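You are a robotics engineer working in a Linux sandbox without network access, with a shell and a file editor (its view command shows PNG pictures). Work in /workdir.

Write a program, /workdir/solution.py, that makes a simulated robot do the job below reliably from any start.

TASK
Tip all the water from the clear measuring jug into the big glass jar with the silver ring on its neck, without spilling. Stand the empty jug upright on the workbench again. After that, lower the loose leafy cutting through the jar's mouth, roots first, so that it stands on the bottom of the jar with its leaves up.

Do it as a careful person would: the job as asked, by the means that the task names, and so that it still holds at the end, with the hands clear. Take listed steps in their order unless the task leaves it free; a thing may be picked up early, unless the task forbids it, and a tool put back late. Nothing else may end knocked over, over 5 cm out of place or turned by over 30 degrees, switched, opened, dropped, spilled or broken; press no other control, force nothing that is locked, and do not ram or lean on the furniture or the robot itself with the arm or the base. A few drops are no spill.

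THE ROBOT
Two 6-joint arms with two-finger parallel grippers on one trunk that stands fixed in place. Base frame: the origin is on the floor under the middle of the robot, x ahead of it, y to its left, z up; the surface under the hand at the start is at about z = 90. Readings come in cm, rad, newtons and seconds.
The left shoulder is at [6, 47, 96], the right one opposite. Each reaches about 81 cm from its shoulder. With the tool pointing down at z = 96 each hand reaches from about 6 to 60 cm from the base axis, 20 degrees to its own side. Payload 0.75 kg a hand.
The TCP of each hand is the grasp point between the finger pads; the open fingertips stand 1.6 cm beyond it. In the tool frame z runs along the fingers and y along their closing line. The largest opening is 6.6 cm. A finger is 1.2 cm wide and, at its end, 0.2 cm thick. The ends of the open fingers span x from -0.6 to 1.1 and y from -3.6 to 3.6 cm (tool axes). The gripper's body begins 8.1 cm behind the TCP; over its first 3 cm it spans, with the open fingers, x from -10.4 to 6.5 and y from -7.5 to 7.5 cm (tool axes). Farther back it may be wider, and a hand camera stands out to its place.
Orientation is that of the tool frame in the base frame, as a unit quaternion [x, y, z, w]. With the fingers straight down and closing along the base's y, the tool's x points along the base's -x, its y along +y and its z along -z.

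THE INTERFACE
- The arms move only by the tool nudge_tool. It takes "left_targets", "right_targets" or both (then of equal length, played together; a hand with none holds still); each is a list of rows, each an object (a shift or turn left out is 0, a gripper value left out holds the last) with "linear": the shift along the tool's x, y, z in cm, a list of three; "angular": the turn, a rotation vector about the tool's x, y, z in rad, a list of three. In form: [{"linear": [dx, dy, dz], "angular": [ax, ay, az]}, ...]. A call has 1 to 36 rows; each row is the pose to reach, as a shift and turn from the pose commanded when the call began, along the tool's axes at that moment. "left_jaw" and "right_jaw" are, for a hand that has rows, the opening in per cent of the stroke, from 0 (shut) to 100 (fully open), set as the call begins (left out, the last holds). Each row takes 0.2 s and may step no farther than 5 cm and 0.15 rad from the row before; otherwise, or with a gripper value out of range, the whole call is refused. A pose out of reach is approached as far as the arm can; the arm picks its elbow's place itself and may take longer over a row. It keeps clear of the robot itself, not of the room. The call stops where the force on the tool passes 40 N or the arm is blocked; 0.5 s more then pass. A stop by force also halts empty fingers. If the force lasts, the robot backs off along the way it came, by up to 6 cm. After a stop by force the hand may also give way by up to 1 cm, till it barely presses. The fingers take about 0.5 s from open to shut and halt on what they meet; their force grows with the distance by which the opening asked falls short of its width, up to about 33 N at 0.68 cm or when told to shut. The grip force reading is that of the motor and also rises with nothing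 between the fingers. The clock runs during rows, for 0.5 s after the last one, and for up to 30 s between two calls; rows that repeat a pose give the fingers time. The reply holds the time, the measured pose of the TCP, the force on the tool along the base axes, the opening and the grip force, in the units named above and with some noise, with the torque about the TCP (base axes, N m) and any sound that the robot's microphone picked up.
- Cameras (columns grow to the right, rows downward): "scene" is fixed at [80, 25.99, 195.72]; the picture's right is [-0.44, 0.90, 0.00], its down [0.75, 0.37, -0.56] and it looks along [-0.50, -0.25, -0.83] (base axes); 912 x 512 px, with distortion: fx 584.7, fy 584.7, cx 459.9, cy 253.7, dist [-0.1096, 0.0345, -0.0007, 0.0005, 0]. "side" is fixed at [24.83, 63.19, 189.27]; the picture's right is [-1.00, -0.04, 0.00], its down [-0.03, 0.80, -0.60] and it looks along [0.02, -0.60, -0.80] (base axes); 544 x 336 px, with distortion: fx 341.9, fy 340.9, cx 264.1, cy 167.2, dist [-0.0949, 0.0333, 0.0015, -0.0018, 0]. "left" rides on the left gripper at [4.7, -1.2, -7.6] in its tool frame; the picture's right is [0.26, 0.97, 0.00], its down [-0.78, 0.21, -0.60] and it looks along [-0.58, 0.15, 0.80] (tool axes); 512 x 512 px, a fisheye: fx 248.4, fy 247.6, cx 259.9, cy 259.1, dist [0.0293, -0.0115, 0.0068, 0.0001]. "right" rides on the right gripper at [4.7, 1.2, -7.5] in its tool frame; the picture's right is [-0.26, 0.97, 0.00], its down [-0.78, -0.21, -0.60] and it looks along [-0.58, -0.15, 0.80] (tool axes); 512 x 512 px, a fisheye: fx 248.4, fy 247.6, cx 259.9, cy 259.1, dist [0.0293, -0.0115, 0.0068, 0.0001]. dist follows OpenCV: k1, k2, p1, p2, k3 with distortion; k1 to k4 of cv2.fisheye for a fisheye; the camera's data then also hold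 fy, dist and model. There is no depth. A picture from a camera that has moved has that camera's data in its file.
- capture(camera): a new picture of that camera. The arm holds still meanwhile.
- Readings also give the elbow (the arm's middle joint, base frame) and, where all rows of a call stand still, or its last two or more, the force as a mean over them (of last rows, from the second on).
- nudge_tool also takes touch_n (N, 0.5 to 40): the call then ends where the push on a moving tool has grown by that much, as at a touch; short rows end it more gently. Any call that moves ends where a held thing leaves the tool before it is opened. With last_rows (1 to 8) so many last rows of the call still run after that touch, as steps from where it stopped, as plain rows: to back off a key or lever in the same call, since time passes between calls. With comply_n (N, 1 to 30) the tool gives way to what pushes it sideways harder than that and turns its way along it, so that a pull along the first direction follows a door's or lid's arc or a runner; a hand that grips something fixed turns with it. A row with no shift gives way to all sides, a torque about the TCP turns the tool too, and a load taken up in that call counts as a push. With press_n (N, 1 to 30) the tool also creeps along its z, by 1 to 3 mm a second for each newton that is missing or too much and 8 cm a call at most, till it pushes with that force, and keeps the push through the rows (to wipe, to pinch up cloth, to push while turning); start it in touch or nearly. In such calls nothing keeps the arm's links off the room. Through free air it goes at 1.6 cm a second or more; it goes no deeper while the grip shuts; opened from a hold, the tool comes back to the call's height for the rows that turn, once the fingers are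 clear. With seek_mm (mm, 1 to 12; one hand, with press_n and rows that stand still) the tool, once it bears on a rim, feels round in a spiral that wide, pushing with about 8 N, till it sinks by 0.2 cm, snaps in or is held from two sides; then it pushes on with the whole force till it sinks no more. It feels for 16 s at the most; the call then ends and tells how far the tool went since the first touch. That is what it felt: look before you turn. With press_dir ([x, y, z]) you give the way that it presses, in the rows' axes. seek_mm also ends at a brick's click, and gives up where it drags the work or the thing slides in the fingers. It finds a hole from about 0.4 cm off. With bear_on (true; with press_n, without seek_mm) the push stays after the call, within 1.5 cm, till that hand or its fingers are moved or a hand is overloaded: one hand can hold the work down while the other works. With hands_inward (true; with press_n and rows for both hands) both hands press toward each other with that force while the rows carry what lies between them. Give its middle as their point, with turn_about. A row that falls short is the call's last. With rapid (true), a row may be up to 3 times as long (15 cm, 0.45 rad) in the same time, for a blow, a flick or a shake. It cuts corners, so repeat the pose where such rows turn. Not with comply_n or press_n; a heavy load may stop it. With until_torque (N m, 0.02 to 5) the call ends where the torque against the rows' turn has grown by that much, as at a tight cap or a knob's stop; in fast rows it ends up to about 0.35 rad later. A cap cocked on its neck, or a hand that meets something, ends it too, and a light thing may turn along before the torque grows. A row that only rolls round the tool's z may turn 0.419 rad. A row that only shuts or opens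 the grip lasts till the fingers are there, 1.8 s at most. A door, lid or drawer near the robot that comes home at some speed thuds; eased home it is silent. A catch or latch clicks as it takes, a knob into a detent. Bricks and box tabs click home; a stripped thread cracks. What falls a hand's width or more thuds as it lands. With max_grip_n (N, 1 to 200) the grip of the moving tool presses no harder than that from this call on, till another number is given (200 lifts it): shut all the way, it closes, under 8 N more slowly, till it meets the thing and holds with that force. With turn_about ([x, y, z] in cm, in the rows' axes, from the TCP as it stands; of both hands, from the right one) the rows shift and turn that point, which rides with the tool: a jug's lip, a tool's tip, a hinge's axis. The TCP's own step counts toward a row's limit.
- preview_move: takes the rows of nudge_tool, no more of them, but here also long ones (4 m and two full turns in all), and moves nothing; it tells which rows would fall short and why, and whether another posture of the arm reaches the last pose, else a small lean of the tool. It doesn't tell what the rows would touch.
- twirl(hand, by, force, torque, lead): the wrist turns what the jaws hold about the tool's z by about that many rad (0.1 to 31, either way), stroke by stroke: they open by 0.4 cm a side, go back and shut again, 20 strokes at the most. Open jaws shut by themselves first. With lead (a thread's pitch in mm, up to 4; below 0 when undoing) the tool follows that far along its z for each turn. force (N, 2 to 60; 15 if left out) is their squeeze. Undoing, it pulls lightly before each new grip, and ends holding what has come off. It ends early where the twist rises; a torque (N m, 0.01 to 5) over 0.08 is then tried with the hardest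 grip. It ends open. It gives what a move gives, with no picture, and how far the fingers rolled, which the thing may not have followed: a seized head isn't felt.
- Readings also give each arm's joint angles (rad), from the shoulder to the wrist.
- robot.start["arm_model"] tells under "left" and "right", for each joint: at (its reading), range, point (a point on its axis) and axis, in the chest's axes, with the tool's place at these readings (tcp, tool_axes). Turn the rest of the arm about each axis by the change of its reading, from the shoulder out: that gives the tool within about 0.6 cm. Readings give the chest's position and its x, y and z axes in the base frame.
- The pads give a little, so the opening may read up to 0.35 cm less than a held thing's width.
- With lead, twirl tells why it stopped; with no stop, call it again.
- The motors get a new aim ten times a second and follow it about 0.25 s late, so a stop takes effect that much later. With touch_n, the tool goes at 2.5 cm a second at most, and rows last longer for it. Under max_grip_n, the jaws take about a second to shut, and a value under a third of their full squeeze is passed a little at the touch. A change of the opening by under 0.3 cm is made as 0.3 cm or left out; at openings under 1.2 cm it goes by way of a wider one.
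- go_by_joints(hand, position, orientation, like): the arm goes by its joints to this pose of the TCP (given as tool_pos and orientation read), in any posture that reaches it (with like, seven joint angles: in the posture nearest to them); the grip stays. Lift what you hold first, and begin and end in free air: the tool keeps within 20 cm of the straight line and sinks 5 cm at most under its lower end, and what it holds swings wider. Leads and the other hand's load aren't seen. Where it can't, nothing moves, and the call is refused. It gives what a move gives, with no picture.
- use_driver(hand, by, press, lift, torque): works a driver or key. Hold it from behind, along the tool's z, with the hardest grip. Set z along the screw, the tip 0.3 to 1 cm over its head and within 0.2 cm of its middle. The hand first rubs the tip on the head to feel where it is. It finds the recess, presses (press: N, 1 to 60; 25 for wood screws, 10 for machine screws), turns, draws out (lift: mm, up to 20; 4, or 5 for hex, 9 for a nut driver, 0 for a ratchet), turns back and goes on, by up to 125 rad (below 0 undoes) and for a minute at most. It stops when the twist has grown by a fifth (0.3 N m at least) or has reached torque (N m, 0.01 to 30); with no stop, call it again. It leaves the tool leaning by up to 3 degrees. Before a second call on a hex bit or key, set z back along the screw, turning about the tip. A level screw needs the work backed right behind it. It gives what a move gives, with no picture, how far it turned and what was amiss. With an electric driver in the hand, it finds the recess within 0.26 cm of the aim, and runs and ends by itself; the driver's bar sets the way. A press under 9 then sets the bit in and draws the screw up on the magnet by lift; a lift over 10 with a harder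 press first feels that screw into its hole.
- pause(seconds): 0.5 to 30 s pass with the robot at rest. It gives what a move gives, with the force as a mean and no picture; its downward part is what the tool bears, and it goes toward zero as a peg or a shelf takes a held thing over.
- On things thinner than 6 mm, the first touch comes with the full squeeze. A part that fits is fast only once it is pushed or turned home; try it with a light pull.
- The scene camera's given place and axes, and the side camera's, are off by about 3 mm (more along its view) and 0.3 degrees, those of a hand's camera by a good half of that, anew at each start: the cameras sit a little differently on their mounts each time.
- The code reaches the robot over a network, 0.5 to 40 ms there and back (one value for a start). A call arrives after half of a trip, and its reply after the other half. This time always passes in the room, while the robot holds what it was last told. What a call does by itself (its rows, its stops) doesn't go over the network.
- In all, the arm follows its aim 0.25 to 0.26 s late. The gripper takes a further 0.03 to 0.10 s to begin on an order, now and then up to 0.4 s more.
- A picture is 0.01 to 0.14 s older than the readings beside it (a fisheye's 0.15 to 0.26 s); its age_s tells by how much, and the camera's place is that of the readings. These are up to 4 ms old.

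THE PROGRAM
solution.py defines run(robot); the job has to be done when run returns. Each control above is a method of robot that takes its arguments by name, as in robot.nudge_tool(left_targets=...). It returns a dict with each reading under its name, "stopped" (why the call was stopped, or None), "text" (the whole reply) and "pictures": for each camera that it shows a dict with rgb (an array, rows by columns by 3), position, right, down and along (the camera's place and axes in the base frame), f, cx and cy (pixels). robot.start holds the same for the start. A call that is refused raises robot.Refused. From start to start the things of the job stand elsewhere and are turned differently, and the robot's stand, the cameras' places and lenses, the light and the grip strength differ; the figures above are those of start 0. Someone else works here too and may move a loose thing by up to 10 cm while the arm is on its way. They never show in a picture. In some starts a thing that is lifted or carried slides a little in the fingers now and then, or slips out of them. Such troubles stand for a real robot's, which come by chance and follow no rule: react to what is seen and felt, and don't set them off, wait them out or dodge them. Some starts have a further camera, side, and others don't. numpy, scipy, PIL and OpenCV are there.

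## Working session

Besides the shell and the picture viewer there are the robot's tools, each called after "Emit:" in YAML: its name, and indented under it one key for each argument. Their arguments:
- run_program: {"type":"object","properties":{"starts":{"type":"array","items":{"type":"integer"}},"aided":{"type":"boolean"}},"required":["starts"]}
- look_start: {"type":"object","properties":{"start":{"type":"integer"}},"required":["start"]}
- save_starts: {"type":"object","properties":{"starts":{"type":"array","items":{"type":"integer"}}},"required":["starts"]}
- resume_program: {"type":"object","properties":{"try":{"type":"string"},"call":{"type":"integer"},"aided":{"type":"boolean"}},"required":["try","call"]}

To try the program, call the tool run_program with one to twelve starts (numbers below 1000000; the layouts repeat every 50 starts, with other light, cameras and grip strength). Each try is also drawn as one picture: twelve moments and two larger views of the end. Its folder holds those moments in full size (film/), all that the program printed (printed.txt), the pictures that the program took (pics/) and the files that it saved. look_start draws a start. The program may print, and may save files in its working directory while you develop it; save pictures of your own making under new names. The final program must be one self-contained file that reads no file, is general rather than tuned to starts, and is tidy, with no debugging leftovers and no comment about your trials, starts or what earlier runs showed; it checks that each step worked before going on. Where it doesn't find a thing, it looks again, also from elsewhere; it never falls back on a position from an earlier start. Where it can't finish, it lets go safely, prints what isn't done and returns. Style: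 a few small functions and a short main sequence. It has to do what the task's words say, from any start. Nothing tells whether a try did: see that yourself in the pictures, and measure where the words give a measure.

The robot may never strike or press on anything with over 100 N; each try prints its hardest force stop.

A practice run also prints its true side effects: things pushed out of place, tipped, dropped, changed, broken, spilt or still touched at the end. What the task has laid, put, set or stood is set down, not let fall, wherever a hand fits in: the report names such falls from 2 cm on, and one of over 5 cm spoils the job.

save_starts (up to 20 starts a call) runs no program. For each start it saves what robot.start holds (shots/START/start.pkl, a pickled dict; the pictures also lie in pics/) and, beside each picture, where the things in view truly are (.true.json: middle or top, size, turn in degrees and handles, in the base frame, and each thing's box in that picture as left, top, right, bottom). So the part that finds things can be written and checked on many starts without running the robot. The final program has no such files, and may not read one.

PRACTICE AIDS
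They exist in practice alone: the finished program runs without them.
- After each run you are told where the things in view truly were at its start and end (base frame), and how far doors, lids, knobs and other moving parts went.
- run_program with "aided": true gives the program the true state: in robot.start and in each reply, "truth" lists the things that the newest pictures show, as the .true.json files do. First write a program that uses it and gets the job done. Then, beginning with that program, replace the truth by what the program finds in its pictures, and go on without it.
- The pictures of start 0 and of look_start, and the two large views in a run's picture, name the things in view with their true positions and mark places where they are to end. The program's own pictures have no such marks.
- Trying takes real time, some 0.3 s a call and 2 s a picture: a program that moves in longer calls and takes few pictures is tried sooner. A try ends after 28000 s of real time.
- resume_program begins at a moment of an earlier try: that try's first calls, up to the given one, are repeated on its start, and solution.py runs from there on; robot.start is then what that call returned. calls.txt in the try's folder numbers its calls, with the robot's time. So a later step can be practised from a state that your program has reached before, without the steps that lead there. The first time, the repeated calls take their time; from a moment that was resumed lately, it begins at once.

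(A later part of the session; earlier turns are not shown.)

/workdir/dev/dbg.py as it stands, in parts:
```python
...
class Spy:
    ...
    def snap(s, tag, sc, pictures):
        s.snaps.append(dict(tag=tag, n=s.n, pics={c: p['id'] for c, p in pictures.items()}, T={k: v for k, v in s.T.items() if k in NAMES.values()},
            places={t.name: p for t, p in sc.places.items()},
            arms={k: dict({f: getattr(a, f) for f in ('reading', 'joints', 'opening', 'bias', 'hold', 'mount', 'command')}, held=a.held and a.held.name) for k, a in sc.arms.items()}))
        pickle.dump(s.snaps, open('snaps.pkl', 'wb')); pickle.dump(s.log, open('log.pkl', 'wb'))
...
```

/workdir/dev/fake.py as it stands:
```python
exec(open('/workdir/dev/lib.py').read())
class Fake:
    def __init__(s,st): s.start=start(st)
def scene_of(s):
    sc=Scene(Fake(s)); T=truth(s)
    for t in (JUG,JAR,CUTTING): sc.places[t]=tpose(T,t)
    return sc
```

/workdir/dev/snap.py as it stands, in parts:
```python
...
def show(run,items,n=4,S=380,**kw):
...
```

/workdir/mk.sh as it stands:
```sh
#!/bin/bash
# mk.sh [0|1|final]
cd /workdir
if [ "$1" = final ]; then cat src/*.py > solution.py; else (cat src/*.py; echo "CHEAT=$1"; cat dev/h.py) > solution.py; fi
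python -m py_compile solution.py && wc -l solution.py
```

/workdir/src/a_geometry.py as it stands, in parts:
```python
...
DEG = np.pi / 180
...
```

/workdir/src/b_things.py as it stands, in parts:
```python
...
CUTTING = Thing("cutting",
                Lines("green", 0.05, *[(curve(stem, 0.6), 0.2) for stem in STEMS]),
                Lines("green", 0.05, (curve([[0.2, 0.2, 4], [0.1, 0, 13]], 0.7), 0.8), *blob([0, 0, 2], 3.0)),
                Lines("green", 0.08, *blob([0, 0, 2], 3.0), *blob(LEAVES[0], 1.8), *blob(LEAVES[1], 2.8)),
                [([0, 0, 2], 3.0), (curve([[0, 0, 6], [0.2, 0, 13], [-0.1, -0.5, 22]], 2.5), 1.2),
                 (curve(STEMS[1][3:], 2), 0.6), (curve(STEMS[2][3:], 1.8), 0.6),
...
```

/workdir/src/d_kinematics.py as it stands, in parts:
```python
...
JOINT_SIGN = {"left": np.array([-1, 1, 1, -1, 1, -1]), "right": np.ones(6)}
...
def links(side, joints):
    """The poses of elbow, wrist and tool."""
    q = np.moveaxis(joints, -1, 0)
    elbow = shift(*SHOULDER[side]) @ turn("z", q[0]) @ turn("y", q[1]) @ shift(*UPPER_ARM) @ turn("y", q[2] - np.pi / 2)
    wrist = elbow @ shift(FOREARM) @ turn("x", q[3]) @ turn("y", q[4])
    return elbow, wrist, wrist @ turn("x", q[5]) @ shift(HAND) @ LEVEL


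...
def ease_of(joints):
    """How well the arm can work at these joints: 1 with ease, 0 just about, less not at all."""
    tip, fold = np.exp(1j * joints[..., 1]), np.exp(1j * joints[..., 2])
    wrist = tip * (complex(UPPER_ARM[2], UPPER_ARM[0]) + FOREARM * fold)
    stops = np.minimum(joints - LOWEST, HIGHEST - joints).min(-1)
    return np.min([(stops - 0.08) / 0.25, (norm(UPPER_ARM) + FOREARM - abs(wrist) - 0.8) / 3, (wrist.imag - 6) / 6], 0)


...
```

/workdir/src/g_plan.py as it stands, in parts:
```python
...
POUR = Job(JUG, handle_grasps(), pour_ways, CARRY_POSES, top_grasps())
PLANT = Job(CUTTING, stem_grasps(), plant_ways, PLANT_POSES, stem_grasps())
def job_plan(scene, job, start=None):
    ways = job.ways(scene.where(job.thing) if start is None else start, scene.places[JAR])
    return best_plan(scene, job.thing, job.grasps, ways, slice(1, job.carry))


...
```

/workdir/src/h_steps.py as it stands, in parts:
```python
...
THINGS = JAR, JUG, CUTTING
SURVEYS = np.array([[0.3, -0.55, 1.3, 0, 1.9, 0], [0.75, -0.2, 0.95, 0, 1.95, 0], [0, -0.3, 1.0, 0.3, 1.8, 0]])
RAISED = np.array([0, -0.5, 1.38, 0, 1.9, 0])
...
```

```bash
cd /workdir; python - <<'E'
import re
p='src/h_steps.py'; s=open(p).read()
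s=s.replace("SURVEYS = np.array([[0.3, -0.55, 1.3, 0, 1.9, 0], [0.75, -0.2, 0.95, 0, 1.95, 0], [0, -0.3, 1.0, 0.3, 1.8, 0]])",
"SURVEYS = np.array([[0.5, -0.58, 1.47, 0, 1.88, -1.0], [0.65, -0.15, 1.1, 0.2, 1.93, -0.6],\n                    [1.3, -0.2, 0.98, -0.3, 1.93, 0.6]])")
open(p,'w').write(s)
E
cat > dev/p9.py <<'E'
exec(open('/workdir/dev/fake.py').read())
def parked(sc):
    for a in sc.arms.values():
        a.joints=SURVEYS[0]*JOINT_SIGN[a.side]; a.reading=links(a.side,a.joints)[2]
    return sc
if __name__=='__main__':
  for s in range(30):
    sc=parked(scene_of(s)); o=[]
    for job in POUR,PLANT:
        t=time.time(); p=job_plan(sc,job)
        o.append(f'{p.score:.2f} '+(f'{p.arm.side} {p.grasp[:3,3]} dip {-np.arcsin(p.grasp[2,2])/DEG:.0f}' if p.score else 'NONE')+f' {time.time()-t:.1f}s')
    print(s,' | '.join(o))
E
python dev/p9.py
```

```text
0 0.14 left [9.5  0.6  8.61] dip 55 0.0s | 0.16 right [-0.1  -0.55 21.  ] dip 2 0.1s
1 0.47 left [ 9.5 -0.6  9.7] dip 5 0.0s | 0.28 right [-0.1  -0.55 21.  ] dip 12 0.1s
2 0.95 left [ 9.5 -0.6  9.7] dip 25 0.0s | 0.31 right [-0.1  -0.55 21.  ] dip 22 0.1s
3 0.85 left [ 9.5  -0.6   9.44] dip 35 0.0s | 0.25 right [-0.1  -0.55 21.  ] dip 22 0.1s
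4 0.87 left [ 9.5  -0.6   9.44] dip 35 0.0s | 0.33 right [-0.1  -0.55 21.  ] dip 22 0.1s
5 0.96 left [ 9.5 -0.6  9.7] dip 25 0.0s | 0.29 right [-0.1  -0.55 21.  ] dip 22 0.1s
6 0.52 left [ 9.5  -0.6   9.03] dip 45 0.1s | 0.34 right [-0.1  -0.55 21.  ] dip 22 0.3s
7 0.84 left [ 9.5 -0.6  9.7] dip 15 0.0s | 0.23 right [-0.1  -0.55 21.  ] dip 12 0.1s
8 0.35 left [ 9.5  -0.6   9.03] dip 45 0.0s | 0.26 right [-0.1  -0.55 21.  ] dip 22 0.3s
9 0.84 left [9.5  0.6  9.44] dip 35 0.0s | 0.13 left [-9.   -2.65 20.4 ] dip 35 0.1s
10 0.75 left [ 9.5  -0.6   8.61] dip 55 0.0s | 0.26 right [-0.1  -0.55 21.  ] dip 12 0.1s
11 0.83 left [ 9.5  -0.6   9.44] dip 35 0.0s | 0.28 right [-0.1  -0.55 21.  ] dip 22 0.1s
12 0.79 left [ 9.5 -0.6  9.7] dip 5 0.0s | 0.27 right [-0.1  -0.55 21.  ] dip 22 0.1s
13 0.79 left [9.5  0.6  9.03] dip 45 0.0s | 0.23 right [-0.1  -0.55 21.  ] dip 2 0.1s
14 0.71 left [9.5  0.6  8.61] dip 55 0.0s | 0.21 right [-0.1  -0.55 21.  ] dip 22 0.1s
15 0.71 left [9.5  0.6  9.03] dip 45 0.1s | 0.29 right [-0.1  -0.55 21.  ] dip 12 0.1s
16 0.84 right [9.5  0.6  9.03] dip 45 0.1s | 0.31 right [-0.1  -0.55 21.  ] dip 22 0.3s
17 0.85 left [ 9.5  -0.6   9.44] dip 35 0.0s | 0.31 right [-0.1  -0.55 21.  ] dip 22 0.1s
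18 0.75 left [9.5  0.6  8.61] dip 55 0.0s | 0.31 right [-0.1  -0.55 21.  ] dip 22 0.1s
19 0.73 left [ 9.5  -0.6   9.03] dip 45 0.0s | 0.31 left [-0.1  -0.55 21.  ] dip 12 0.1s
20 0.73 left [9.5  0.6  9.03] dip 45 0.0s | 0.26 right [-0.1  -0.55 21.  ] dip 12 0.1s
21 0.93 left [9.5 0.6 9.7] dip 25 0.0s | 0.32 left [-0.1  -0.55 21.  ] dip 22 0.1s
22 0.87 left [ 9.5 -0.6  9.7] dip 15 0.0s | 0.24 right [-0.1  -0.55 21.  ] dip 22 0.1s
23 0.81 left [9.5  0.6  9.03] dip 45 0.0s | 0.31 right [-0.1  -0.55 21.  ] dip 22 0.2s
24 0.73 left [9.5  0.6  8.61] dip 55 0.1s | 0.26 right [-0.1  -0.55 21.  ] dip 2 0.1s
25 0.95 left [9.5 0.6 9.7] dip 25 0.0s | 0.26 right [-0.1  -0.55 21.  ] dip 22 0.1s
26 0.00 NONE 0.0s | 0.24 right [-0.1  -0.55 21.  ] dip 2 0.1s
27 0.84 left [ 9.5  -0.6   9.03] dip 45 0.0s | 0.31 right [-0.1  -0.55 21.  ] dip 22 0.2s
28 0.83 left [ 9.5  -0.6   9.44] dip 35 0.0s | 0.33 left [-0.1  -0.55 21.  ] dip 22 0.1s
29 0.00 NONE 0.1s | 0.33 right [-0.1  -0.55 21.  ] dip 22 0.2s
```

```bash
cd /workdir; ./mk.sh 1
```

```text
1117 solution.py
```

Emit:
run_program:
  starts: [0,1,9,26,29,6]
  aided: true

```text
start 0: the program ran to its end; ended at 298 s after 179 calls; force stops 0; side effects: none; picture: runs/013_start0/film.png
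truly, at the start (base frame, cm): measuring jug middle [28.3, 35.7, 97.2], turned 92.0 degrees; big mason jar middle [38.8, 9.8, 98.7], turned 108.0 degrees; workbench top top [58.5, -18.0, 90.0], turned -90.0 degrees; pothos cutting middle [30.7, -32.5, 103.9], turned 47.0 degrees; mason jar top [38.8, 9.8, 90.4], turned 108.0 degrees; bottle opener middle [35.5, 60.4, 90.6], turned -146.0 degrees; 4 mm heat-shrink tube middle [50.8, 57.6, 90.7], turned -90.0 degrees; 4 mm heat-shrink tube middle [51.0, 57.4, 90.4], turned -90.0 degrees; key ring middle [38.7, 62.5, 90.3], turned to -0.5 degrees (shut -5.0, open 150.0); 4 mm heat-shrink tube middle [51.0, 58.1, 90.7], turned -90.0 degrees; 4 mm heat-shrink tube middle [51.1, 58.5, 90.7], turned -90.0 degrees; 4 mm heat-shrink tube middle [51.0, 58.9, 90.7], turned -90.0 degrees; 9 mm heat-shrink tube middle [56.2, 57.9, 90.6], turned -90.0 degrees; 9 mm heat-shrink tube middle [56.1, 58.9, 90.6], turned -90.0 degrees; kitchen scale tare button middle [53.9, 31.5, 91.9], slid to -0.0 (shut 0.0, open 0.2); 9 mm heat-shrink tube middle [56.1, 59.9, 90.6], turned -90.0 degrees
truly, at the end (base frame, cm): measuring jug middle [29.6, 35.4, 97.2], turned 92.0 degrees; big mason jar middle [38.8, 9.8, 98.7], turned 108.0 degrees; workbench top top [58.5, -18.0, 90.0], turned -90.0 degrees; pothos cutting middle [41.5, 6.3, 104.3], turned 102.0 degrees; mason jar top [38.8, 9.8, 90.4], turned 108.0 degrees; jar ring middle [38.8, 9.8, 106.6], turned 108.0 degrees; bottle opener middle [35.5, 60.4, 90.6], turned -146.0 degrees
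truly, parts that move: key ring turns from -5 (shut) to 150 (open) degrees: -0.5 at the start, -0.5 to -0.5 on the way, -0.5 at the end; kitchen scale tare button slides from 0 (shut) to 2 (open) mm: -0 at the start, -0 to -0 on the way, -0 at the end; second drone motor turns from 0 (shut) to 360 (open) degrees: -0 at the start, -0 to -0 on the way, -0 at the end; case clip turns from 0 (shut) to 90 (open) degrees: -0 at the start, -0 to -0 on the way, -0 at the end; heat-shrink case lid turns from 0 (shut) to 100 (open) degrees: -0 at the start, -0 to -0 on the way, -0 at the end; second drone motor turns from 0 (shut) to 360 (open) degrees: -0 at the start, -0 to -0 on the way, -0 at the end; second drone motor turns from 0 (shut) to 360 (open) degrees: -0 at the start, -0 to -0 on the way, -0 at the end; second drone motor turns from 0 (shut) to 360 (open) degrees: -0 at the start, -0 to -0 on the way, -0 at the end

start 1: the program ran to its end; ended at 294 s after 173 calls; force stops 0; side effects: none; picture: runs/013_start1/film.png
truly, at the start (base frame, cm): measuring jug middle [47.0, 29.2, 97.2], turned -170.0 degrees; big mason jar middle [48.1, -4.6, 98.7], turned 85.0 degrees; workbench top top [68.5, -28.0, 90.0], turned -90.0 degrees; pothos cutting middle [43.4, -24.0, 103.9], turned -78.0 degrees; mason jar top [48.1, -4.6, 90.4], turned 85.0 degrees; bottle opener middle [45.5, 50.4, 90.6], turned -146.0 degrees; case clip middle [57.8, 52.1, 91.3], turned to -0.0 degrees (shut 0.0, open 90.0); pliers middle [61.4, -54.1, 90.8], turned -90.0 degrees; second drone motor middle [61.7, -36.2, 91.9], turned to -0.0 degrees (shut 0.0, open 360.0); 9 mm heat-shrink tube middle [66.1, 48.9, 90.6], turned -90.0 degrees; 9 mm heat-shrink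 tube middle [66.1, 49.9, 90.6], turned -90.0 degrees; 9 mm heat-shrink tube middle [66.2, 47.9, 90.6], turned -90.0 degrees; 9 mm heat-shrink tube middle [66.2, 50.9, 90.6], turned -90.0 degrees; 9 mm heat-shrink tube middle [66.2, 51.9, 90.6], turned -90.0 degrees; 9 mm heat-shrink tube middle [66.2, 52.9, 90.6], turned -90.0 degrees; 9 mm heat-shrink tube middle [66.1, 54.6, 90.6], turned -90.0 degrees
truly, at the end (base frame, cm): measuring jug middle [47.4, 29.2, 97.2], turned -169.0 degrees; big mason jar middle [48.1, -4.6, 98.7], turned 85.0 degrees; workbench top top [68.5, -28.0, 90.0], turned -90.0 degrees; pothos cutting middle [47.4, 0.5, 104.3], turned -105.0 degrees; mason jar top [48.1, -4.6, 90.4], turned 85.0 degrees; bottle opener middle [45.5, 50.4, 90.6], turned -146.0 degrees; key ring middle [48.7, 52.5, 90.3], turned to -0.5 degrees (shut -5.0, open 150.0); jar ring middle [48.1, -4.6, 106.6], turned 85.0 degrees
truly, parts that move: case clip turns from 0 (shut) to 90 (open) degrees: -0 at the start, -0 to -0 on the way, -0 at the end; second drone motor turns from 0 (shut) to 360 (open) degrees: -0 at the start, -0 to -0 on the way, -0 at the end; key ring turns from -5 (shut) to 150 (open) degrees: -0.5 at the start, -0.5 to -0.5 on the way, -0.5 at the end; kitchen scale tare button slides from 0 (shut) to 2 (open) mm: -0 at the start, -0 to -0 on the way, -0 at the end; second drone motor turns from 0 (shut) to 360 (open) degrees: -0 at the start, -0 to -0 on the way, -0 at the end; second drone motor turns from 0 (shut) to 360 (open) degrees: -0 at the start, -0 to -0 on the way, -0 at the end; second drone motor turns from 0 (shut) to 360 (open) degrees: -0 at the start, -0 to -0 on the way, -0 at the end; second drone motor turns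 from 0 (shut) to 360 (open) degrees: -0 at the start, -0 to -0 on the way, -0 at the end

start 9: the program ran to its end; ended at 297 s after 174 calls; force stops 0; side effects: none; picture: runs/013_start9/film.png
truly, at the start (base frame, cm): measuring jug middle [37.1, 33.8, 97.2], turned -5.0 degrees; big mason jar middle [42.6, 18.0, 98.7], turned -31.0 degrees; workbench top top [58.5, -13.0, 90.0], turned -90.0 degrees; pothos cutting middle [31.6, -17.2, 103.9], turned -80.0 degrees; mason jar top [42.6, 18.0, 90.4], turned -31.0 degrees; bottle opener middle [35.5, 65.4, 90.6], turned -146.0 degrees; jar ring middle [42.6, 18.0, 106.6], turned -31.0 degrees; key ring middle [38.7, 67.5, 90.3], turned to -0.5 degrees (shut -5.0, open 150.0); pliers middle [51.4, -39.1, 90.8], turned -90.0 degrees; kitchen scale tare button middle [53.9, 36.5, 91.9], slid to -0.0 (shut 0.0, open 0.2); case clip middle [47.8, 67.1, 91.3], turned to -0.0 degrees (shut 0.0, open 90.0); 4 mm heat-shrink tube middle [51.1, 63.5, 90.7], turned -90.0 degrees; 4 mm heat-shrink tube middle [51.0, 63.9, 90.7], turned -90.0 degrees; 4 mm heat-shrink tube middle [51.1, 64.3, 90.7], turned -90.0 degrees; sponge middle [58.0, -48.5, 91.6]; 4 mm heat-shrink tube middle [51.0, 64.7, 90.7], turned -90.0 degrees
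truly, at the end (base frame, cm): measuring jug middle [36.9, 33.6, 97.2], turned -6.0 degrees; big mason jar middle [42.6, 18.0, 98.7], turned -31.0 degrees; workbench top top [58.5, -13.0, 90.0], turned -90.0 degrees; pothos cutting middle [39.8, 21.5, 104.3], turned -78.0 degrees; jar ring middle [42.6, 18.0, 106.6], turned -31.0 degrees; pliers middle [51.4, -39.1, 90.8], turned -90.0 degrees; kitchen scale tare button middle [53.9, 36.5, 91.9], slid to -0.0 (shut 0.0, open 0.2)
truly, parts that move: key ring turns from -5 (shut) to 150 (open) degrees: -0.5 at the start, -0.5 to -0.5 on the way, -0.5 at the end; kitchen scale tare button slides from 0 (shut) to 2 (open) mm: -0 at the start, -0 to -0 on the way, -0 at the end; case clip turns from 0 (shut) to 90 (open) degrees: -0 at the start, -0 to -0 on the way, -0 at the end; second drone motor turns from 0 (shut) to 360 (open) degrees: -0 at the start, -0 to -0 on the way, -0 at the end; battery tin latch turns from 0 (shut) to 100 (open) degrees: -0 at the start, -0 to -0 on the way, -0 at the end; second drone motor turns from 0 (shut) to 360 (open) degrees: -0 at the start, -0 to -0 on the way, -0 at the end; second drone motor turns from 0 (shut) to 360 (open) degrees: -0 at the start, -0 to -0 on the way, -0 at the end; top right parts cabinet drawer slides from 0 (shut) to 125 (open) mm: 0 at the start, 0 to 0 on the way, 0 at the end
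The cutting was let go in the jar, but is not seen standing there.

start 26: the program ran to its end; ended at 482 s after 275 calls; force stops 4, the hardest at 40 N; side effects: none; picture: runs/013_start26/film.png
truly, at the start (base frame, cm): measuring jug middle [44.5, 25.8, 97.2], turned -176.0 degrees; big mason jar middle [55.9, -3.5, 98.7], turned -79.0 degrees; workbench top top [73.5, -23.0, 90.0], turned -90.0 degrees; pothos cutting middle [55.5, -21.0, 103.9], turned -71.0 degrees; mason jar top [55.9, -3.5, 90.4], turned -79.0 degrees; bottle opener middle [50.5, 55.4, 90.6], turned -146.0 degrees; case clip middle [62.8, 57.1, 91.3], turned to -0.0 degrees (shut 0.0, open 90.0); pliers middle [66.4, -49.1, 90.8], turned -90.0 degrees
truly, at the end (base frame, cm): measuring jug middle [39.4, 23.5, 97.2], turned -166.0 degrees; big mason jar middle [55.9, -3.5, 98.7], turned -79.0 degrees; workbench top top [73.5, -23.0, 90.0], turned -90.0 degrees; pothos cutting middle [55.5, -21.0, 103.9], turned -71.0 degrees; mason jar top [55.9, -3.5, 90.4], turned -79.0 degrees; jar ring middle [55.9, -3.5, 106.6], turned -79.0 degrees; 9 mm heat-shrink tube middle [68.5, 21.7, 90.4], turned -85.0 degrees; 9 mm heat-shrink tube middle [69.7, 20.0, 90.4], turned -93.0 degrees; kitchen scale tare button middle [68.9, 26.5, 91.9], slid to -0.0 (shut 0.0, open 0.2); pack checker middle [71.2, 15.0, 91.3], turned -90.0 degrees; pack C yellow plug middle [75.0, 11.8, 101.0], turned 5.0 degrees; red battery lead middle [74.8, 7.6, 100.0]; black battery lead middle [75.3, 7.5, 100.3]; clockwise orange propeller middle [71.2, -5.6, 90.4], turned -90.0 degrees; battery pack middle [75.0, 5.0, 93.7], turned -90.0 degrees; bottle opener middle [50.5, 55.4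, 90.6], turned -146.0 degrees
truly, parts that move: case clip turns from 0 (shut) to 90 (open) degrees: -0 at the start, -0 to -0 on the way, -0 at the end; kitchen scale tare button slides from 0 (shut) to 2 (open) mm: -0 at the start, -0 to -0 on the way, -0 at the end; key ring turns from -5 (shut) to 150 (open) degrees: -0.5 at the start, -0.5 to -0.5 on the way, -0.5 at the end; second drone motor turns from 0 (shut) to 360 (open) degrees: -0 at the start, -0 to -0 on the way, -0 at the end
pour: the right arm was stopped: stopped in row 3 (right hand): the force on the tool passed its limit at 40 N (the readings are from after the stop); the commanded pose is now the measured one
pour: the right arm was stopped: stopped in row 3 (right hand): the force on the tool passed its limit at 40 N (the readings are from after the stop); the commanded pose is now the measured one
pour: the right arm was stopped: stopped in row 3 (right hand): the force on the tool passed its limit at 40 N (the readings are from after the stop); the commanded pose is now the measured one
pour: the right arm was stopped: stopped in row 3 (right hand): the force on the tool passed its limit at 40 N (the readings are from after the stop); the commanded pose is now the measured one
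Not done: pour, stand jug, plant

start 29: the program ran to its end; ended at 587 s after 339 calls; force stops 0; side effects: none; picture: runs/013_start29/film.png
truly, at the start (base frame, cm): measuring jug middle [38.4, 14.1, 97.2], turned -59.0 degrees; big mason jar middle [39.7, -3.8, 98.7], turned 81.0 degrees; workbench top top [63.5, -23.0, 90.0], turned -90.0 degrees; pothos cutting middle [43.9, -18.5, 103.9], turned 171.0 degrees; mason jar top [39.7, -3.8, 90.4], turned 81.0 degrees; bottle opener middle [40.5, 55.4, 90.6], turned -146.0 degrees; case clip middle [52.8, 57.1, 91.3], turned to -0.0 degrees (shut 0.0, open 90.0); pliers middle [56.4, -49.1, 90.8], turned -90.0 degrees; second drone motor middle [56.7, -31.2, 91.9], turned to -0.0 degrees (shut 0.0, open 360.0); 9 mm heat-shrink tube middle [61.2, 52.9, 90.6], turned -90.0 degrees; 9 mm heat-shrink tube middle [61.1, 53.9, 90.6], turned -90.0 degrees; 9 mm heat-shrink tube middle [61.1, 54.9, 90.6], turned -90.0 degrees; 9 mm heat-shrink tube middle [61.2, 55.9, 90.6], turned -90.0 degrees; 9 mm heat-shrink tube middle [61.2, 56.9, 90.6], turned -90.0 degrees; 9 mm heat-shrink tube middle [61.2, 57.9, 90.6], turned -90.0 degrees; 9 mm heat-shrink tube middle [61.1, 59.6, 90.6], turned -90.0 degrees
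truly, at the end (base frame, cm): measuring jug middle [38.8, 14.3, 97.2], turned -92.0 degrees; big mason jar middle [39.7, -3.8, 98.7], turned 83.0 degrees; workbench top top [63.5, -23.0, 90.0], turned -90.0 degrees; pothos cutting middle [43.7, -1.6, 104.3], turned -179.0 degrees; mason jar top [39.7, -3.8, 90.4], turned 83.0 degrees; jar ring middle [39.7, -3.8, 106.6], turned 83.0 degrees; bottle opener middle [40.5, 55.4, 90.6], turned -146.0 degrees; key ring middle [43.7, 57.5, 90.3], turned to -0.5 degrees (shut -5.0, open 150.0)
truly, parts that move: case clip turns from 0 (shut) to 90 (open) degrees: -0 at the start, -0 to -0 on the way, -0 at the end; second drone motor turns from 0 (shut) to 360 (open) degrees: -0 at the start, -0 to -0 on the way, -0 at the end; key ring turns from -5 (shut) to 150 (open) degrees: -0.5 at the start, -0.5 to -0.5 on the way, -0.5 at the end; kitchen scale tare button slides from 0 (shut) to 2 (open) mm: -0 at the start, -0 to -0 on the way, -0 at the end; second drone motor turns from 0 (shut) to 360 (open) degrees: -0 at the start, -0 to -0 on the way, -0 at the end; second drone motor turns from 0 (shut) to 360 (open) degrees: -0 at the start, -0 to -0 on the way, -0 at the end
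plant: the cutting is not in the fingers
plant: the cutting is not in the fingers
plant: the cutting is not where it was

start 6: the program ran to its end; ended at 438 s after 206 calls; force stops 0; side effects: none; picture: runs/013_start6/film.png
truly, at the start (base frame, cm): measuring jug middle [44.2, 21.7, 97.2], turned -69.0 degrees; big mason jar middle [36.7, -2.8, 98.7], turned 142.0 degrees; workbench top top [63.5, -23.0, 90.0], turned -90.0 degrees; pothos cutting middle [42.9, -19.8, 103.9], turned 170.0 degrees; mason jar top [36.7, -2.8, 90.4], turned 142.0 degrees; bottle opener middle [40.5, 55.4, 90.6], turned -146.0 degrees; key ring middle [43.7, 57.5, 90.3], turned to -0.5 degrees (shut -5.0, open 150.0); case clip middle [52.8, 57.1, 91.3], turned to -0.0 degrees (shut 0.0, open 90.0); pliers middle [56.4, -49.1, 90.8], turned -90.0 degrees; second drone motor middle [56.7, -31.2, 91.9], turned to -0.0 degrees (shut 0.0, open 360.0); 9 mm heat-shrink tube middle [61.2, 52.9, 90.6], turned -90.0 degrees; 9 mm heat-shrink tube middle [61.1, 53.9, 90.6], turned -90.0 degrees; 9 mm heat-shrink tube middle [61.1, 54.9, 90.6], turned -90.0 degrees; 9 mm heat-shrink tube middle [61.2, 55.9, 90.6], turned -90.0 degrees; 9 mm heat-shrink tube middle [61.2, 56.9, 90.6], turned -90.0 degrees; 9 mm heat-shrink tube middle [61.2, 57.9, 90.6], turned -90.0 degrees
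truly, at the end (base frame, cm): measuring jug middle [45.6, 22.5, 97.2], turned -69.0 degrees; big mason jar middle [36.7, -2.8, 98.7], turned 142.0 degrees; workbench top top [63.5, -23.0, 90.0], turned -90.0 degrees; pothos cutting middle [43.4, -0.8, 121.5], turned 159.0 degrees; mason jar top [36.7, -2.8, 90.4], turned 142.0 degrees; jar ring middle [36.7, -2.8, 106.6], turned 142.0 degrees
truly, parts that move: key ring turns from -5 (shut) to 150 (open) degrees: -0.5 at the start, -0.5 to -0.5 on the way, -0.5 at the end; case clip turns from 0 (shut) to 90 (open) degrees: -0 at the start, -0 to -0 on the way, -0 at the end; second drone motor turns from 0 (shut) to 360 (open) degrees: -0 at the start, -0 to -0 on the way, -0 at the end; kitchen scale tare button slides from 0 (shut) to 2 (open) mm: -0 at the start, -0 to -0 on the way, -0 at the end; second drone motor turns from 0 (shut) to 360 (open) degrees: -0 at the start, -0 to -0 on the way, -0 at the end; second drone motor turns from 0 (shut) to 360 (open) degrees: -0 at the start, -0 to -0 on the way, -0 at the end
plant: the cutting is not in the fingers
plant: the cutting is not in the fingers
plant: the cutting is not to be found
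plant: the cutting is not to be found
Not done: plant
```

```bash
cd /workdir; grep -n -A100 'plant' runs/013_start6/log.txt | cut -c1-260 | head -30
```

```text
25:14 n102 t217 plant>fetch>grip jar/s:1.00*1.0 jar/l:0.88*1.0 jar/r:0.10*0.5 cut/s:0.83*1.0 cut/l:0.49*1.0 cut/r:0.79*0.9 ev 2.5 | err [-0.2  -1.12 -0.04  0.15] jar [0.41 0.73] b [-0.1 -0.3  0.   1.2 -0.8  2.5] [ 0.6 -0.8 -0.2  2.7  2.7  6.7]
26:15 n108 t222 plant>fetch>grip jar/s:0.93*1.0 jar/l:0.86*1.0 jar/r:0.03*0.4 cut/s:0.78*1.0 cut/l:0.44*1.0 cut/r:0.54*0.7 ev 2.0 | err [-0.35 -1.28 -0.03  1.62] jar [0.56 0.85] b [-0.1 -0.3  0.   1.2 -0.6  2.3] [ 0.1 -0.5 -0.1  2.9  0.2  8.6]
27:16 n115 t227 plant>fetch>grip jar/s:0.96*1.0 jar/l:0.87*1.0 jar/r:0.45*0.4 cut/s:0.80*1.0 cut/l:0.44*1.0 cut/r:0.70*0.7 ev 2.2 | err [-0.32 -1.5  -0.01  0.84] jar [0.55 0.98] b [-0.1 -0.3  0.1  1.1 -0.6  2.4] [ 0.5 -0.4 -0.   1.7  1.6  8.9]
28-  !! moved 117 pothos cutting [43.1, -19.8, 103.9] 170.0 -> [43.0, -20.3, 103.8] 168.0 tilt 4
29:17 n122 t234 plant>fetch jar/s:1.00*1.0 jar/l:0.83*1.0 cut/s:0.73*1.0 cut/l:0.47*1.0 cut/r:0.50*0.5 ev 1.4 | tilt 6 true [ -0.43 -19.28   4.89] err [0.25 1.07 0.22] was [ 1.54  0.65 -0.03] rot [-0.  1. -0.] w 0.0 b [ 0.3 -0.3  0.1  1.5  1.7  5.9]
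30-  !! moved 123 pothos cutting [42.5, -20.9, 108.2] 168.0 -> [47.1, -18.3, 106.3] 168.0 tilt 7
31-  !! moved 124 pothos cutting [47.1, -18.3, 106.3] 168.0 -> [40.8, -19.6, 109.4] 166.0 tilt 7
32-  !! moved 125 pothos cutting [40.8, -19.6, 109.4] 166.0 -> [36.6, -22.0, 103.9] 156.0 tilt 0
33-18 n129 t244 survey jar/s:1.00*1.0 jar/l:0.90*1.0 jar/r:0.57*1.0 ev 4.8 | err [ 0.3  -0.05 -0.02 -0.13] jar [ 0.3  -0.05] b [-0.3 -0.3  0.   1.2 -1.1  3. ] [ 0.   0.   0.  -0.7  0.2  3.7]
34-18 n129 t244 survey jar/s:1.00*1.0 jar/l:0.89*1.0 jar/r:0.56*1.0 jug/s:0.88*1.0 jug/l:0.46*1.0 jug/r:0.53*1.0 ev 2.1 | err [-0.32  0.79  0.05  1.14] jar [0.44 0.88] b [-0.1 -0.3  0.   1.1 -0.6  2.5] [ 0.3  0.  -0.2 -0.4 -0.4  3.4]
35-18 n129 t244 survey jar/s:1.00*1.0 jar/l:0.89*1.0 jar/r:0.56*1.0 cut/s:0.72*1.0 cut/l:0.54*1.0 cut/r:0.94*0.9 ev 4.1 | err [-0.07 -0.48 -0.08 -0.11] jar [0.18 0.06] b [-0.1 -0.2  0.1  1.1 -1.3  3.3] [-0.2  0.3  0.2 -3.2 -0.3  5.9]
36-  plan cutting 0.32 ('right', array([-0.1 , -0.55, 21.  ]), 22, -174)
37-  plan cutting 0.32 ('right', array([-0.1 , -0.55, 21.  ]), 22, -174)
38:19 n135 t279 plant>fetch>grip jar/s:1.00*1.0 jar/l:0.88*1.0 jar/r:0.19*0.6 cut/s:0.71*1.0 cut/l:0.54*1.0 cut/r:0.70*0.9 ev 3.4 | err [-0.14 -1.12 -0.06 -0.14] jar [0.43 0.37] b [ 0.1 -0.2  0.1  1.4 -1.2  2.7] [ 0.7 -0.7 -0.2  2.1  3.3  6.5]
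39:20 n142 t285 plant>fetch>grip jar/s:1.00*1.0 jar/l:0.86*1.0 jar/r:0.65*0.3 cut/s:0.70*1.0 cut/l:0.44*1.0 cut/r:0.57*0.6 ev 1.9 | err [ 0.3  -0.53 -0.13 -0.98] jar [0.02 0.54] b [-0.2 -0.3  0.   1.4 -1.1  2.7] [ 0.4 -0.9  0.7  4.7  0.1  7.2]
40:21 n148 t289 plant>fetch>grip jar/s:1.00*1.0 jar/l:0.89*1.0 jar/r:0.04*0.8 cut/s:0.67*1.0 cut/l:0.44*1.0 cut/r:0.67*0.8 ev 2.2 | err [ 0.11 -1.32 -0.1  -1.01] jar [0.41 0.83] b [-0.1 -0.3  0.   1.  -0.8  2.6] [ 1.2 -0.3 -0.1  0.4  4.5  5.5]
41-  !! moved 149 pothos cutting [36.6, -22.0, 103.9] 156.0 -> [36.9, -22.0, 103.9] 156.0 tilt 1
42-  !! moved 150 pothos cutting [36.9, -22.0, 103.9] 156.0 -> [36.7, -23.5, 104.0] 143.0 tilt 2
43:22 n155 t297 plant>fetch jar/s:1.00*1.0 jar/l:0.89*1.0 cut/s:0.68*1.0 cut/l:0.36*1.0 cut/r:0.62*0.4 ev 1.6 | tilt 3 true [ -5.59 -19.97   5.23] err [-0.24  0.42  0.28] was [ 0.52  0.98 -0.23] rot [ 1. -0.  1.] w 0.0 b [ 0.5 -0.1  0.4  1.1  2.5  5.5]
44-  plan cutting 0.55 ('right', array([-0.39, -0.65, 21.42]), 17, 166)
45:23 n162 t308 plant>fetch jar/s:1.00*1.0 jar/l:1.00*1.0 cut/s:0.70*1.0 cut/l:0.84*1.0 cut/r:0.70*0.5 ev 3.4 | tilt 4 true [ -6.01 -19.5    5.48] err [0.34 0.94 0.33] was [0.42 0.39 0.34] rot [-0.  1.  0.] w 0.0 b [ 0.4 -0.2  0.2  0.6  2.3  6.3]
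46:24 n167 t314 plant>fetch jar/s:0.99*1.0 jar/l:0.92*1.0 cut/s:0.85*1.0 cut/l:0.92*0.7 cut/r:0.36*0.5 ev 2.5 | tilt 4 true [-1.22 -1.15 19.28] err [0.05 0.71 0.11] was [1.18 1.44 0.72] rot [-0.  0. -2.] w 0.0 b [ 0.9 -0.3  0.4  0.7  3.2  3. ]
47-  !! moved 168 pothos cutting [41.2, -2.6, 122.8] 169.0 -> [43.3, -0.5, 122.0] 166.0 tilt 8
48-  !! moved 169 pothos cutting [43.3, -0.5, 122.0] 166.0 -> [43.4, -0.8, 121.5] 159.0 tilt 0
49-25 n176 t331 survey jar/s:0.94*1.0 jar/l:0.54*1.0 jar/r:0.51*1.0 ev 3.9 | err [ 0.4  0.7  0.  -4.1] jar [0.4 0.7] b [-0.2 -0.4  0.   1.7 -0.9  2. ] [-0.3 -0.  -0.  -0.3 -2.3  3.9]
50-25 n176 t331 survey jar/s:0.93*1.0 jar/l:0.54*1.0 jar/r:0.48*1.0 jug/s:0.87*1.0 jug/l:0.81*1.0 jug/r:0.31*1.0 ev 2.6 | err [0.1  0.44 0.   0.27] jar [0.16 0.08] b [-0.2 -0.3  0.4  1.2 -1.6  2.8]
51-28 n194 t393 survey jar/s:0.95*1.0 jar/l:0.57*1.0 jar/r:0.46*1.0 ev 3.1 | err [ 0.58  1.16  0.01 -5.11] jar [0.58 1.16] b [-0.1 -0.3  0.1  1.5 -0.5  2. ]
52-28 n194 t393 survey jar/s:0.95*1.0 jar/l:0.55*1.0 jar/r:0.44*1.0 jug/s:0.82*1.0 jug/l:0.83*0.9 jug/r:0.38*1.0 ev 2.5 | err [ 0.07  0.43 -0.01 -0.4 ] jar [0.19 0.04] b [-0.2 -0.3  0.3  1.3 -1.5  3. ]
53-end 206 t 438.3 real 763 [([45.6, 22.5, 97.2], -69.0, 0), ([36.7, -2.8, 98.7], 142.0, 0), ([43.4, -0.8, 121.5], 159.0, 0)]
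```

```bash
cd /workdir; cut -c1-250 runs/013_start26/log.txt | head -24
```

```text
0 n8 t12 look_round>survey jar/s:1.00*1.0 jar/l:0.50*1.0 jar/r:0.38*1.0 ev 2.7 | err [-0.1   0.09  0.01 -0.26] jar [-0.1   0.09] b [-0.3  0.1 -0.  -0.6 -1.5 -0.9]
0 n8 t12 look_round>survey jar/s:1.00*1.0 jar/l:0.68*1.0 jar/r:0.58*1.0 jug/s:0.73*1.0 jug/l:0.78*1.0 jug/r:0.81*1.0 ev 3.5 | err [ 0.53 -0.02  0.07 -1.21] jar [-0.53 -0.07] b [ 0.1  0.3  0.2  1.3 -1.   4.9] [ 0.4 -0.1  0.2  0.3  2.8 -0.3]
0 n8 t12 look_round>survey jar/s:1.00*1.0 jar/l:0.68*1.0 jar/r:0.59*1.0 cut/s:0.79*1.0 cut/l:0.82*1.0 cut/r:0.53*0.7 ev 3.3 | err [ 0.13  0.14 -0.02 -1.39] jar [ 0.2  -0.07] b [-0.1 -0.3  0.   0.9 -1.   3.5] [ 0.5 -0.1 -0.   0.3  2.7  0.5]
  plan jug 0.0 0
  plan jug 0.27 ('left', array([ 9.1,  0. , 12.4]), 90, -176)
1 n14 t48 pour>fetch>turn_round>grip jar/s:1.00*1.0 jar/r:0.60*1.0 jug/s:0.69*1.0 jug/l:0.61*0.8 jug/r:0.80*0.9 ev 2.7 | err [ 0.17 -0.08  0.02 -0.33] jar [-0.18  0.05] b [-0.3  0.2  0.7 -1.  -1.5  3.1] [ 0.6 -0.2  0.3  0.9  2.7 -0.5]
2 n20 t54 pour>fetch>turn_round>grip jar/s:1.00*1.0 jar/r:0.58*1.0 jug/s:0.71*1.0 jug/l:0.76*0.7 jug/r:0.87*0.8 ev 2.8 | err [0.14 0.04 0.01 0.89] jar [-0.17 -0.11] b [0.1 0.1 0.1 1.4 0.5 2.7] [ 0.6 -0.2  0.2  0.6  2.8 -0.2]
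3 n29 t63 pour>fetch>turn_round>grip jar/s:1.00*1.0 jar/r:0.60*1.0 jug/s:0.66*1.0 jug/l:0.79*0.7 jug/r:0.85*0.8 ev 2.7 | err [ 0.1  -0.02  0.03  1.42] jar [-0.13 -0.14] b [0.  0.  0.1 1.3 0.5 2.6] [ 0.6 -0.1  0.1  0.5  2.7  0. ]
  !! moved 33 measuring jug [44.1, 21.0, 97.6] -177.0 -> [43.7, 20.9, 97.2] -177.0 tilt 0
4 n39 t79 pour>fetch>turn_round>survey jar/s:1.00*1.0 jar/l:0.75*0.4 jar/r:0.58*1.0 jug/s:0.70*1.0 jug/l:0.85*0.9 jug/r:0.77*1.0 ev 3.3 | err [ 0.18 -0.06 -0.02  2.  ] jar [-0.15 -0.  ] b [-0.1  0.  -0.2  0.8 -0.4  4.5] [ 0.6 -0.1  0.4  0.9  2.8 -0.4
  plan jug 0.48 ('right', array([9.5, 0.6, 9.7]), 5, 159)
5 n45 t103 pour>fetch>grip jar/s:1.00*1.0 jar/l:0.81*0.4 jug/s:0.67*1.0 jug/l:0.83*0.9 jug/r:0.46*0.6 ev 2.5 | err [-0.01 -0.04  0.    1.2 ] jar [ 0.04 -0.02] b [-0.  -0.2  0.3  0.1 -0.5  4.5]
6 n51 t109 pour>fetch>grip jar/s:1.00*1.0 jar/l:0.83*0.4 jug/s:0.69*1.0 jug/l:0.84*0.9 jug/r:0.54*0.4 ev 2.4 | err [-0.15 -0.29  0.04  0.9 ] jar [0.14 0.41] b [-0.2  0.2 -0.   0.4 -0.   4.5] [ 0.7  1.2 -0.1 -3.9  2.6 -2.7]
7 n56 t113 pour>fetch>grip jar/s:1.00*1.0 jar/l:0.71*0.4 jug/s:0.70*1.0 jug/l:0.84*0.9 jug/r:0.55*0.4 ev 2.4 | err [-0.28 -0.19  0.05  2.92] jar [0.29 0.28] b [-0.2 -0.   0.1 -0.  -0.2  4.3] [ 0.8  1.   0.  -3.2  2.8 -2.9]
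  !! moved 58 measuring jug [43.6, 21.0, 97.2] -179.0 -> [42.6, 21.0, 97.3] -178.0 tilt 0
8 n63 t120 pour>fetch jar/s:1.00*1.0 jar/l:0.78*0.4 jug/s:0.62*1.0 jug/l:0.70*0.9 jug/r:0.42*0.3 ev 1.8 | tilt 4 true [-4.33 25.63 15.64] err [0.24 0.74 0.74] was [ 0.91 -0.11  0.18] rot [-1.  4.  3.] w 0.81 b [ 0.4  0.2  0.1 -0.7  0.8 -2.3]
  plan jug 0.86 ('right', array([9.53, 0.3 , 9.75]), 5, 159)
9 n69 t130 pour>fetch jar/s:1.00*1.0 jar/l:0.98*1.0 jug/s:0.57*1.0 jug/l:1.00*0.1 jug/r:0.41*0.3 ev 1.0 | tilt 4 true [-4.36 25.75 16.24] err [-0.19  0.94  1.83] was [ 0.92 -0.21  0.23] rot [0. 8. 3.] w 0.81 b [ 0.3  0.4  0.1 -1.2  0.8 -3.9]
  !! call 70 nudge_tool pour>fetch ['stopped in row 3 (right hand): the force on the tool passed its limit at 40 N (the readings are from after the stop); the commanded pose is now the measured one']
10 n74 t133 let_go jar/s:1.00*1.0 jar/l:0.99*1.0 jug/s:0.77*1.0 jug/l:1.00*0.1 jug/r:0.45*0.3 ev 1.3 | tilt 5 true [-4.44 25.37 14.26] err [0.03 0.62 0.7 ] was [ 0.82 -0.06  0.27] rot [0. 0. 2.] w 0.81 b [-0.5  0.7  0.2 -1.7 -1.1  0.3]
11 n80 t142 let_go>set_down jar/s:1.00*1.0 jar/l:0.99*1.0 jug/s:0.82*0.9 jug/l:1.00*0.1 jug/r:0.43*0.3 ev 1.2 | tilt 7 true [-4.15 26.2  15.65] err [-0.2  -1.85 -0.19] was [ 0.55 -1.19  1.67] rot [-9. -0. -1.] w 0.83 b [ 0.2  1.  -0.2 -1.9 -0.2  2.9]
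12 n91 t162 survey jar/s:1.00*1.0 jar/l:0.70*1.0 jar/r:0.00*0.2 ev 3.5 | err [ 0.01  0.11  0.02 -0.36] jar [0.01 0.11] b [-0.2 -0.3 -0.   1.1 -0.8  3.5]
12 n91 t162 survey jar/s:1.00*1.0 jar/l:0.70*1.0 jug/s:0.66*1.0 jug/l:0.79*1.0 jug/r:0.83*1.0 ev 3.2 | err [ 0.24  0.59 -0.08  3.67] jar [-0.2  -0.62] b [-0.3 -0.1 -0.3  1.6 -1.2  3.9] [ 0.5  0.1  0.4  0.5  3.2 -0.2]
12 n91 t162 survey jar/s:1.00*1.0 jar/l:0.46*1.0 cut/s:0.84*1.0 cut/l:0.75*1.0 cut/r:0.70*0.8 ev 3.6 | err [-0.16  0.12  0.01 -0.78] jar [0.09 0.06] b [-0.2 -0.1 -0.   0.  -0.8  4.2] [ 0.5 -0.1 -0.1  0.6  2.7 -0.5]
```

```bash
cd /workdir; cat > dev/v11.py <<'E'
exec(open('/workdir/dev/snap.py').read())
show('013_start6',[(16,CUTTING,'r'),(17,CUTTING,'r'),(24,CUTTING,'r'),(16,CUTTING,'sl'),(24,CUTTING,'l')],n=3,S=520,gain=1.3)
E
python dev/v11.py
```

```text
(no output)
```

View /workdir/pics/a.png

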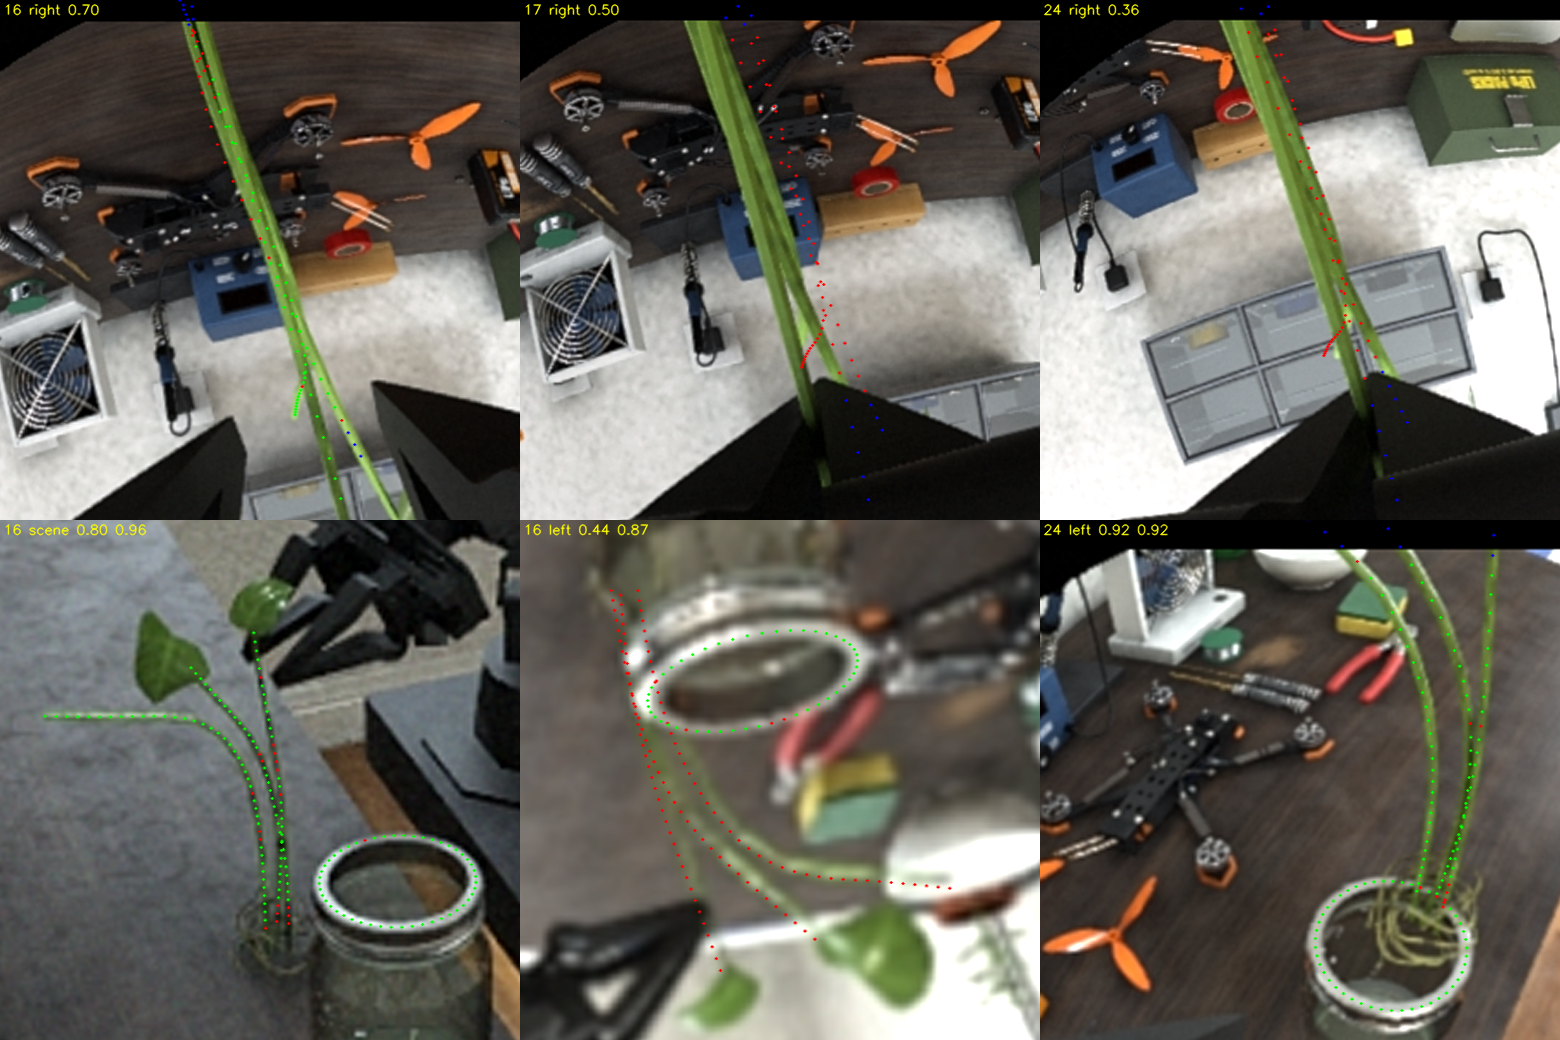

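```bash
cd /workdir; cat > dev/f1.py <<'E'
exec(open('/workdir/dev/snap.py').read())
run,side,a,b=sys.argv[1],sys.argv[2],int(sys.argv[3]),int(sys.argv[4])
L=pickle.load(open(f'/workdir/runs/{run}/log.pkl','rb'))
for n,(k,arg,r) in enumerate(L,1):
    if a<=n<=b and k!='capture':
        j=np.delete(r[side+'_joint angles'],2)*JOINT_SIGN[side]
        print(n,k,[x for x in arg],len(arg.get(side+'_targets',[])),'t',r['t'],np.array(r[side+'_tool_pos']),'F',np.array(r[side+'_ft_force']),'M',np.array(r[side+'_moment']),'j',j,'e %.2f'%ease_of(j),'w',r[side+'_grip_width'],r[side+'_gripper_force'])
E
python dev/f1.py 013_start26 right 56 72; grep -c . runs/013_start26/log.txt; grep plan runs/013_start26/log.txt
```

```text
57 nudge_tool ['right_targets'] 5 t 116.0 [35.66 20.14 99.74] F [-13.2 -23.7   2.5] M [0.15 0.12 0.32] j [ 0.99  0.92  0.93  1.79  0.64 -1.9 ] e 0.90 w 3.09 0.0
58 nudge_tool ['right_targets', 'right_jaw'] 5 t 117.8 [35.7  20.18 99.75] F [-12.5 -22.2   2.2] M [0.21 0.15 0.2 ] j [ 0.99  0.92  0.92  1.78  0.64 -1.89] e 0.89 w 0.81 32.6
59 nudge_tool ['right_targets'] 6 t 119.5 [ 35.8   20.6  101.72] F [-1.4 -5.1 -9.9] M [0.11 0.31 0.36] j [ 1.    0.92  0.83  1.57  0.62 -1.62] e 0.73 w 0.81 33.4
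60 pause ['seconds'] 0 t 120.5 [ 35.79  20.59 101.8 ] F [ 1.   0.6 -8.8] M [0.05 0.33 0.28] j [ 1.    0.91  0.83  1.57  0.62 -1.62] e 0.73 w 0.81 33.1
64 nudge_tool ['left_targets', 'left_jaw'] 0 t 123.9 [ 35.76  20.6  102.08] F [ 0.4  1.4 -7.8] M [-0.05  0.16  0.12] j [ 1.    0.91  0.82  1.57  0.62 -1.62] e 0.72 w 0.81 33.0
65 nudge_tool ['left_targets'] 0 t 128.9 [ 35.78  20.63 102.35] F [ 3.6  4.2 -6.6] M [-0.06  0.2   0.13] j [ 1.    0.91  0.82  1.57  0.62 -1.62] e 0.71 w 0.81 33.0
66 pause ['seconds'] 0 t 129.9 [ 35.77  20.63 102.4 ] F [ 2.8  5.  -6.2] M [-0.08  0.18  0.12] j [ 1.    0.91  0.82  1.57  0.62 -1.62] e 0.71 w 0.81 32.6
70 nudge_tool ['right_targets'] 14 t 132.0 [ 35.47  20.51 100.87] F [-13.5 -21.1  -2.4] M [ 0.05  0.21 -0.26] j [ 1.    0.91  0.87  1.6   0.61 -1.64] e 0.86 w 0.81 33.1
71 pause ['seconds'] 0 t 133.0 [ 35.48  20.51 100.9 ] F [-13.6 -19.3  -1.7] M [ 0.08  0.26 -0.24] j [ 1.    0.91  0.87  1.59  0.61 -1.64] e 0.86 w 0.81 32.9
70
  plan jug 0.0 0
  plan jug 0.27 ('left', array([ 9.1,  0. , 12.4]), 90, -176)
  plan jug 0.48 ('right', array([9.5, 0.6, 9.7]), 5, 159)
  plan jug 0.86 ('right', array([9.53, 0.3 , 9.75]), 5, 159)
  plan jug 0.43 ('right', array([9.5, 0.6, 9.7]), 5, 162)
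  plan jug 0.43 ('right', array([9.5, 0.6, 9.7]), 5, 162)
  plan jug 0.65 ('right', array([ 9.61,  0.5 , 10.97]), 4, 162)
  plan jug 0.35 ('right', array([9.5, 0.6, 9.7]), 5, 164)
  plan jug 0.35 ('right', array([9.5, 0.6, 9.7]), 5, 164)
  plan jug 0.75 ('right', array([9.35, 0.58, 9.95]), 5, 164)
  plan jug 0.35 ('right', array([9.5, 0.6, 9.7]), 5, 159)
  plan jug 0.35 ('right', array([9.5, 0.6, 9.7]), 5, 159)
  plan jug 0.73 ('right', array([9.5 , 0.31, 9.71]), 5, 159)
```

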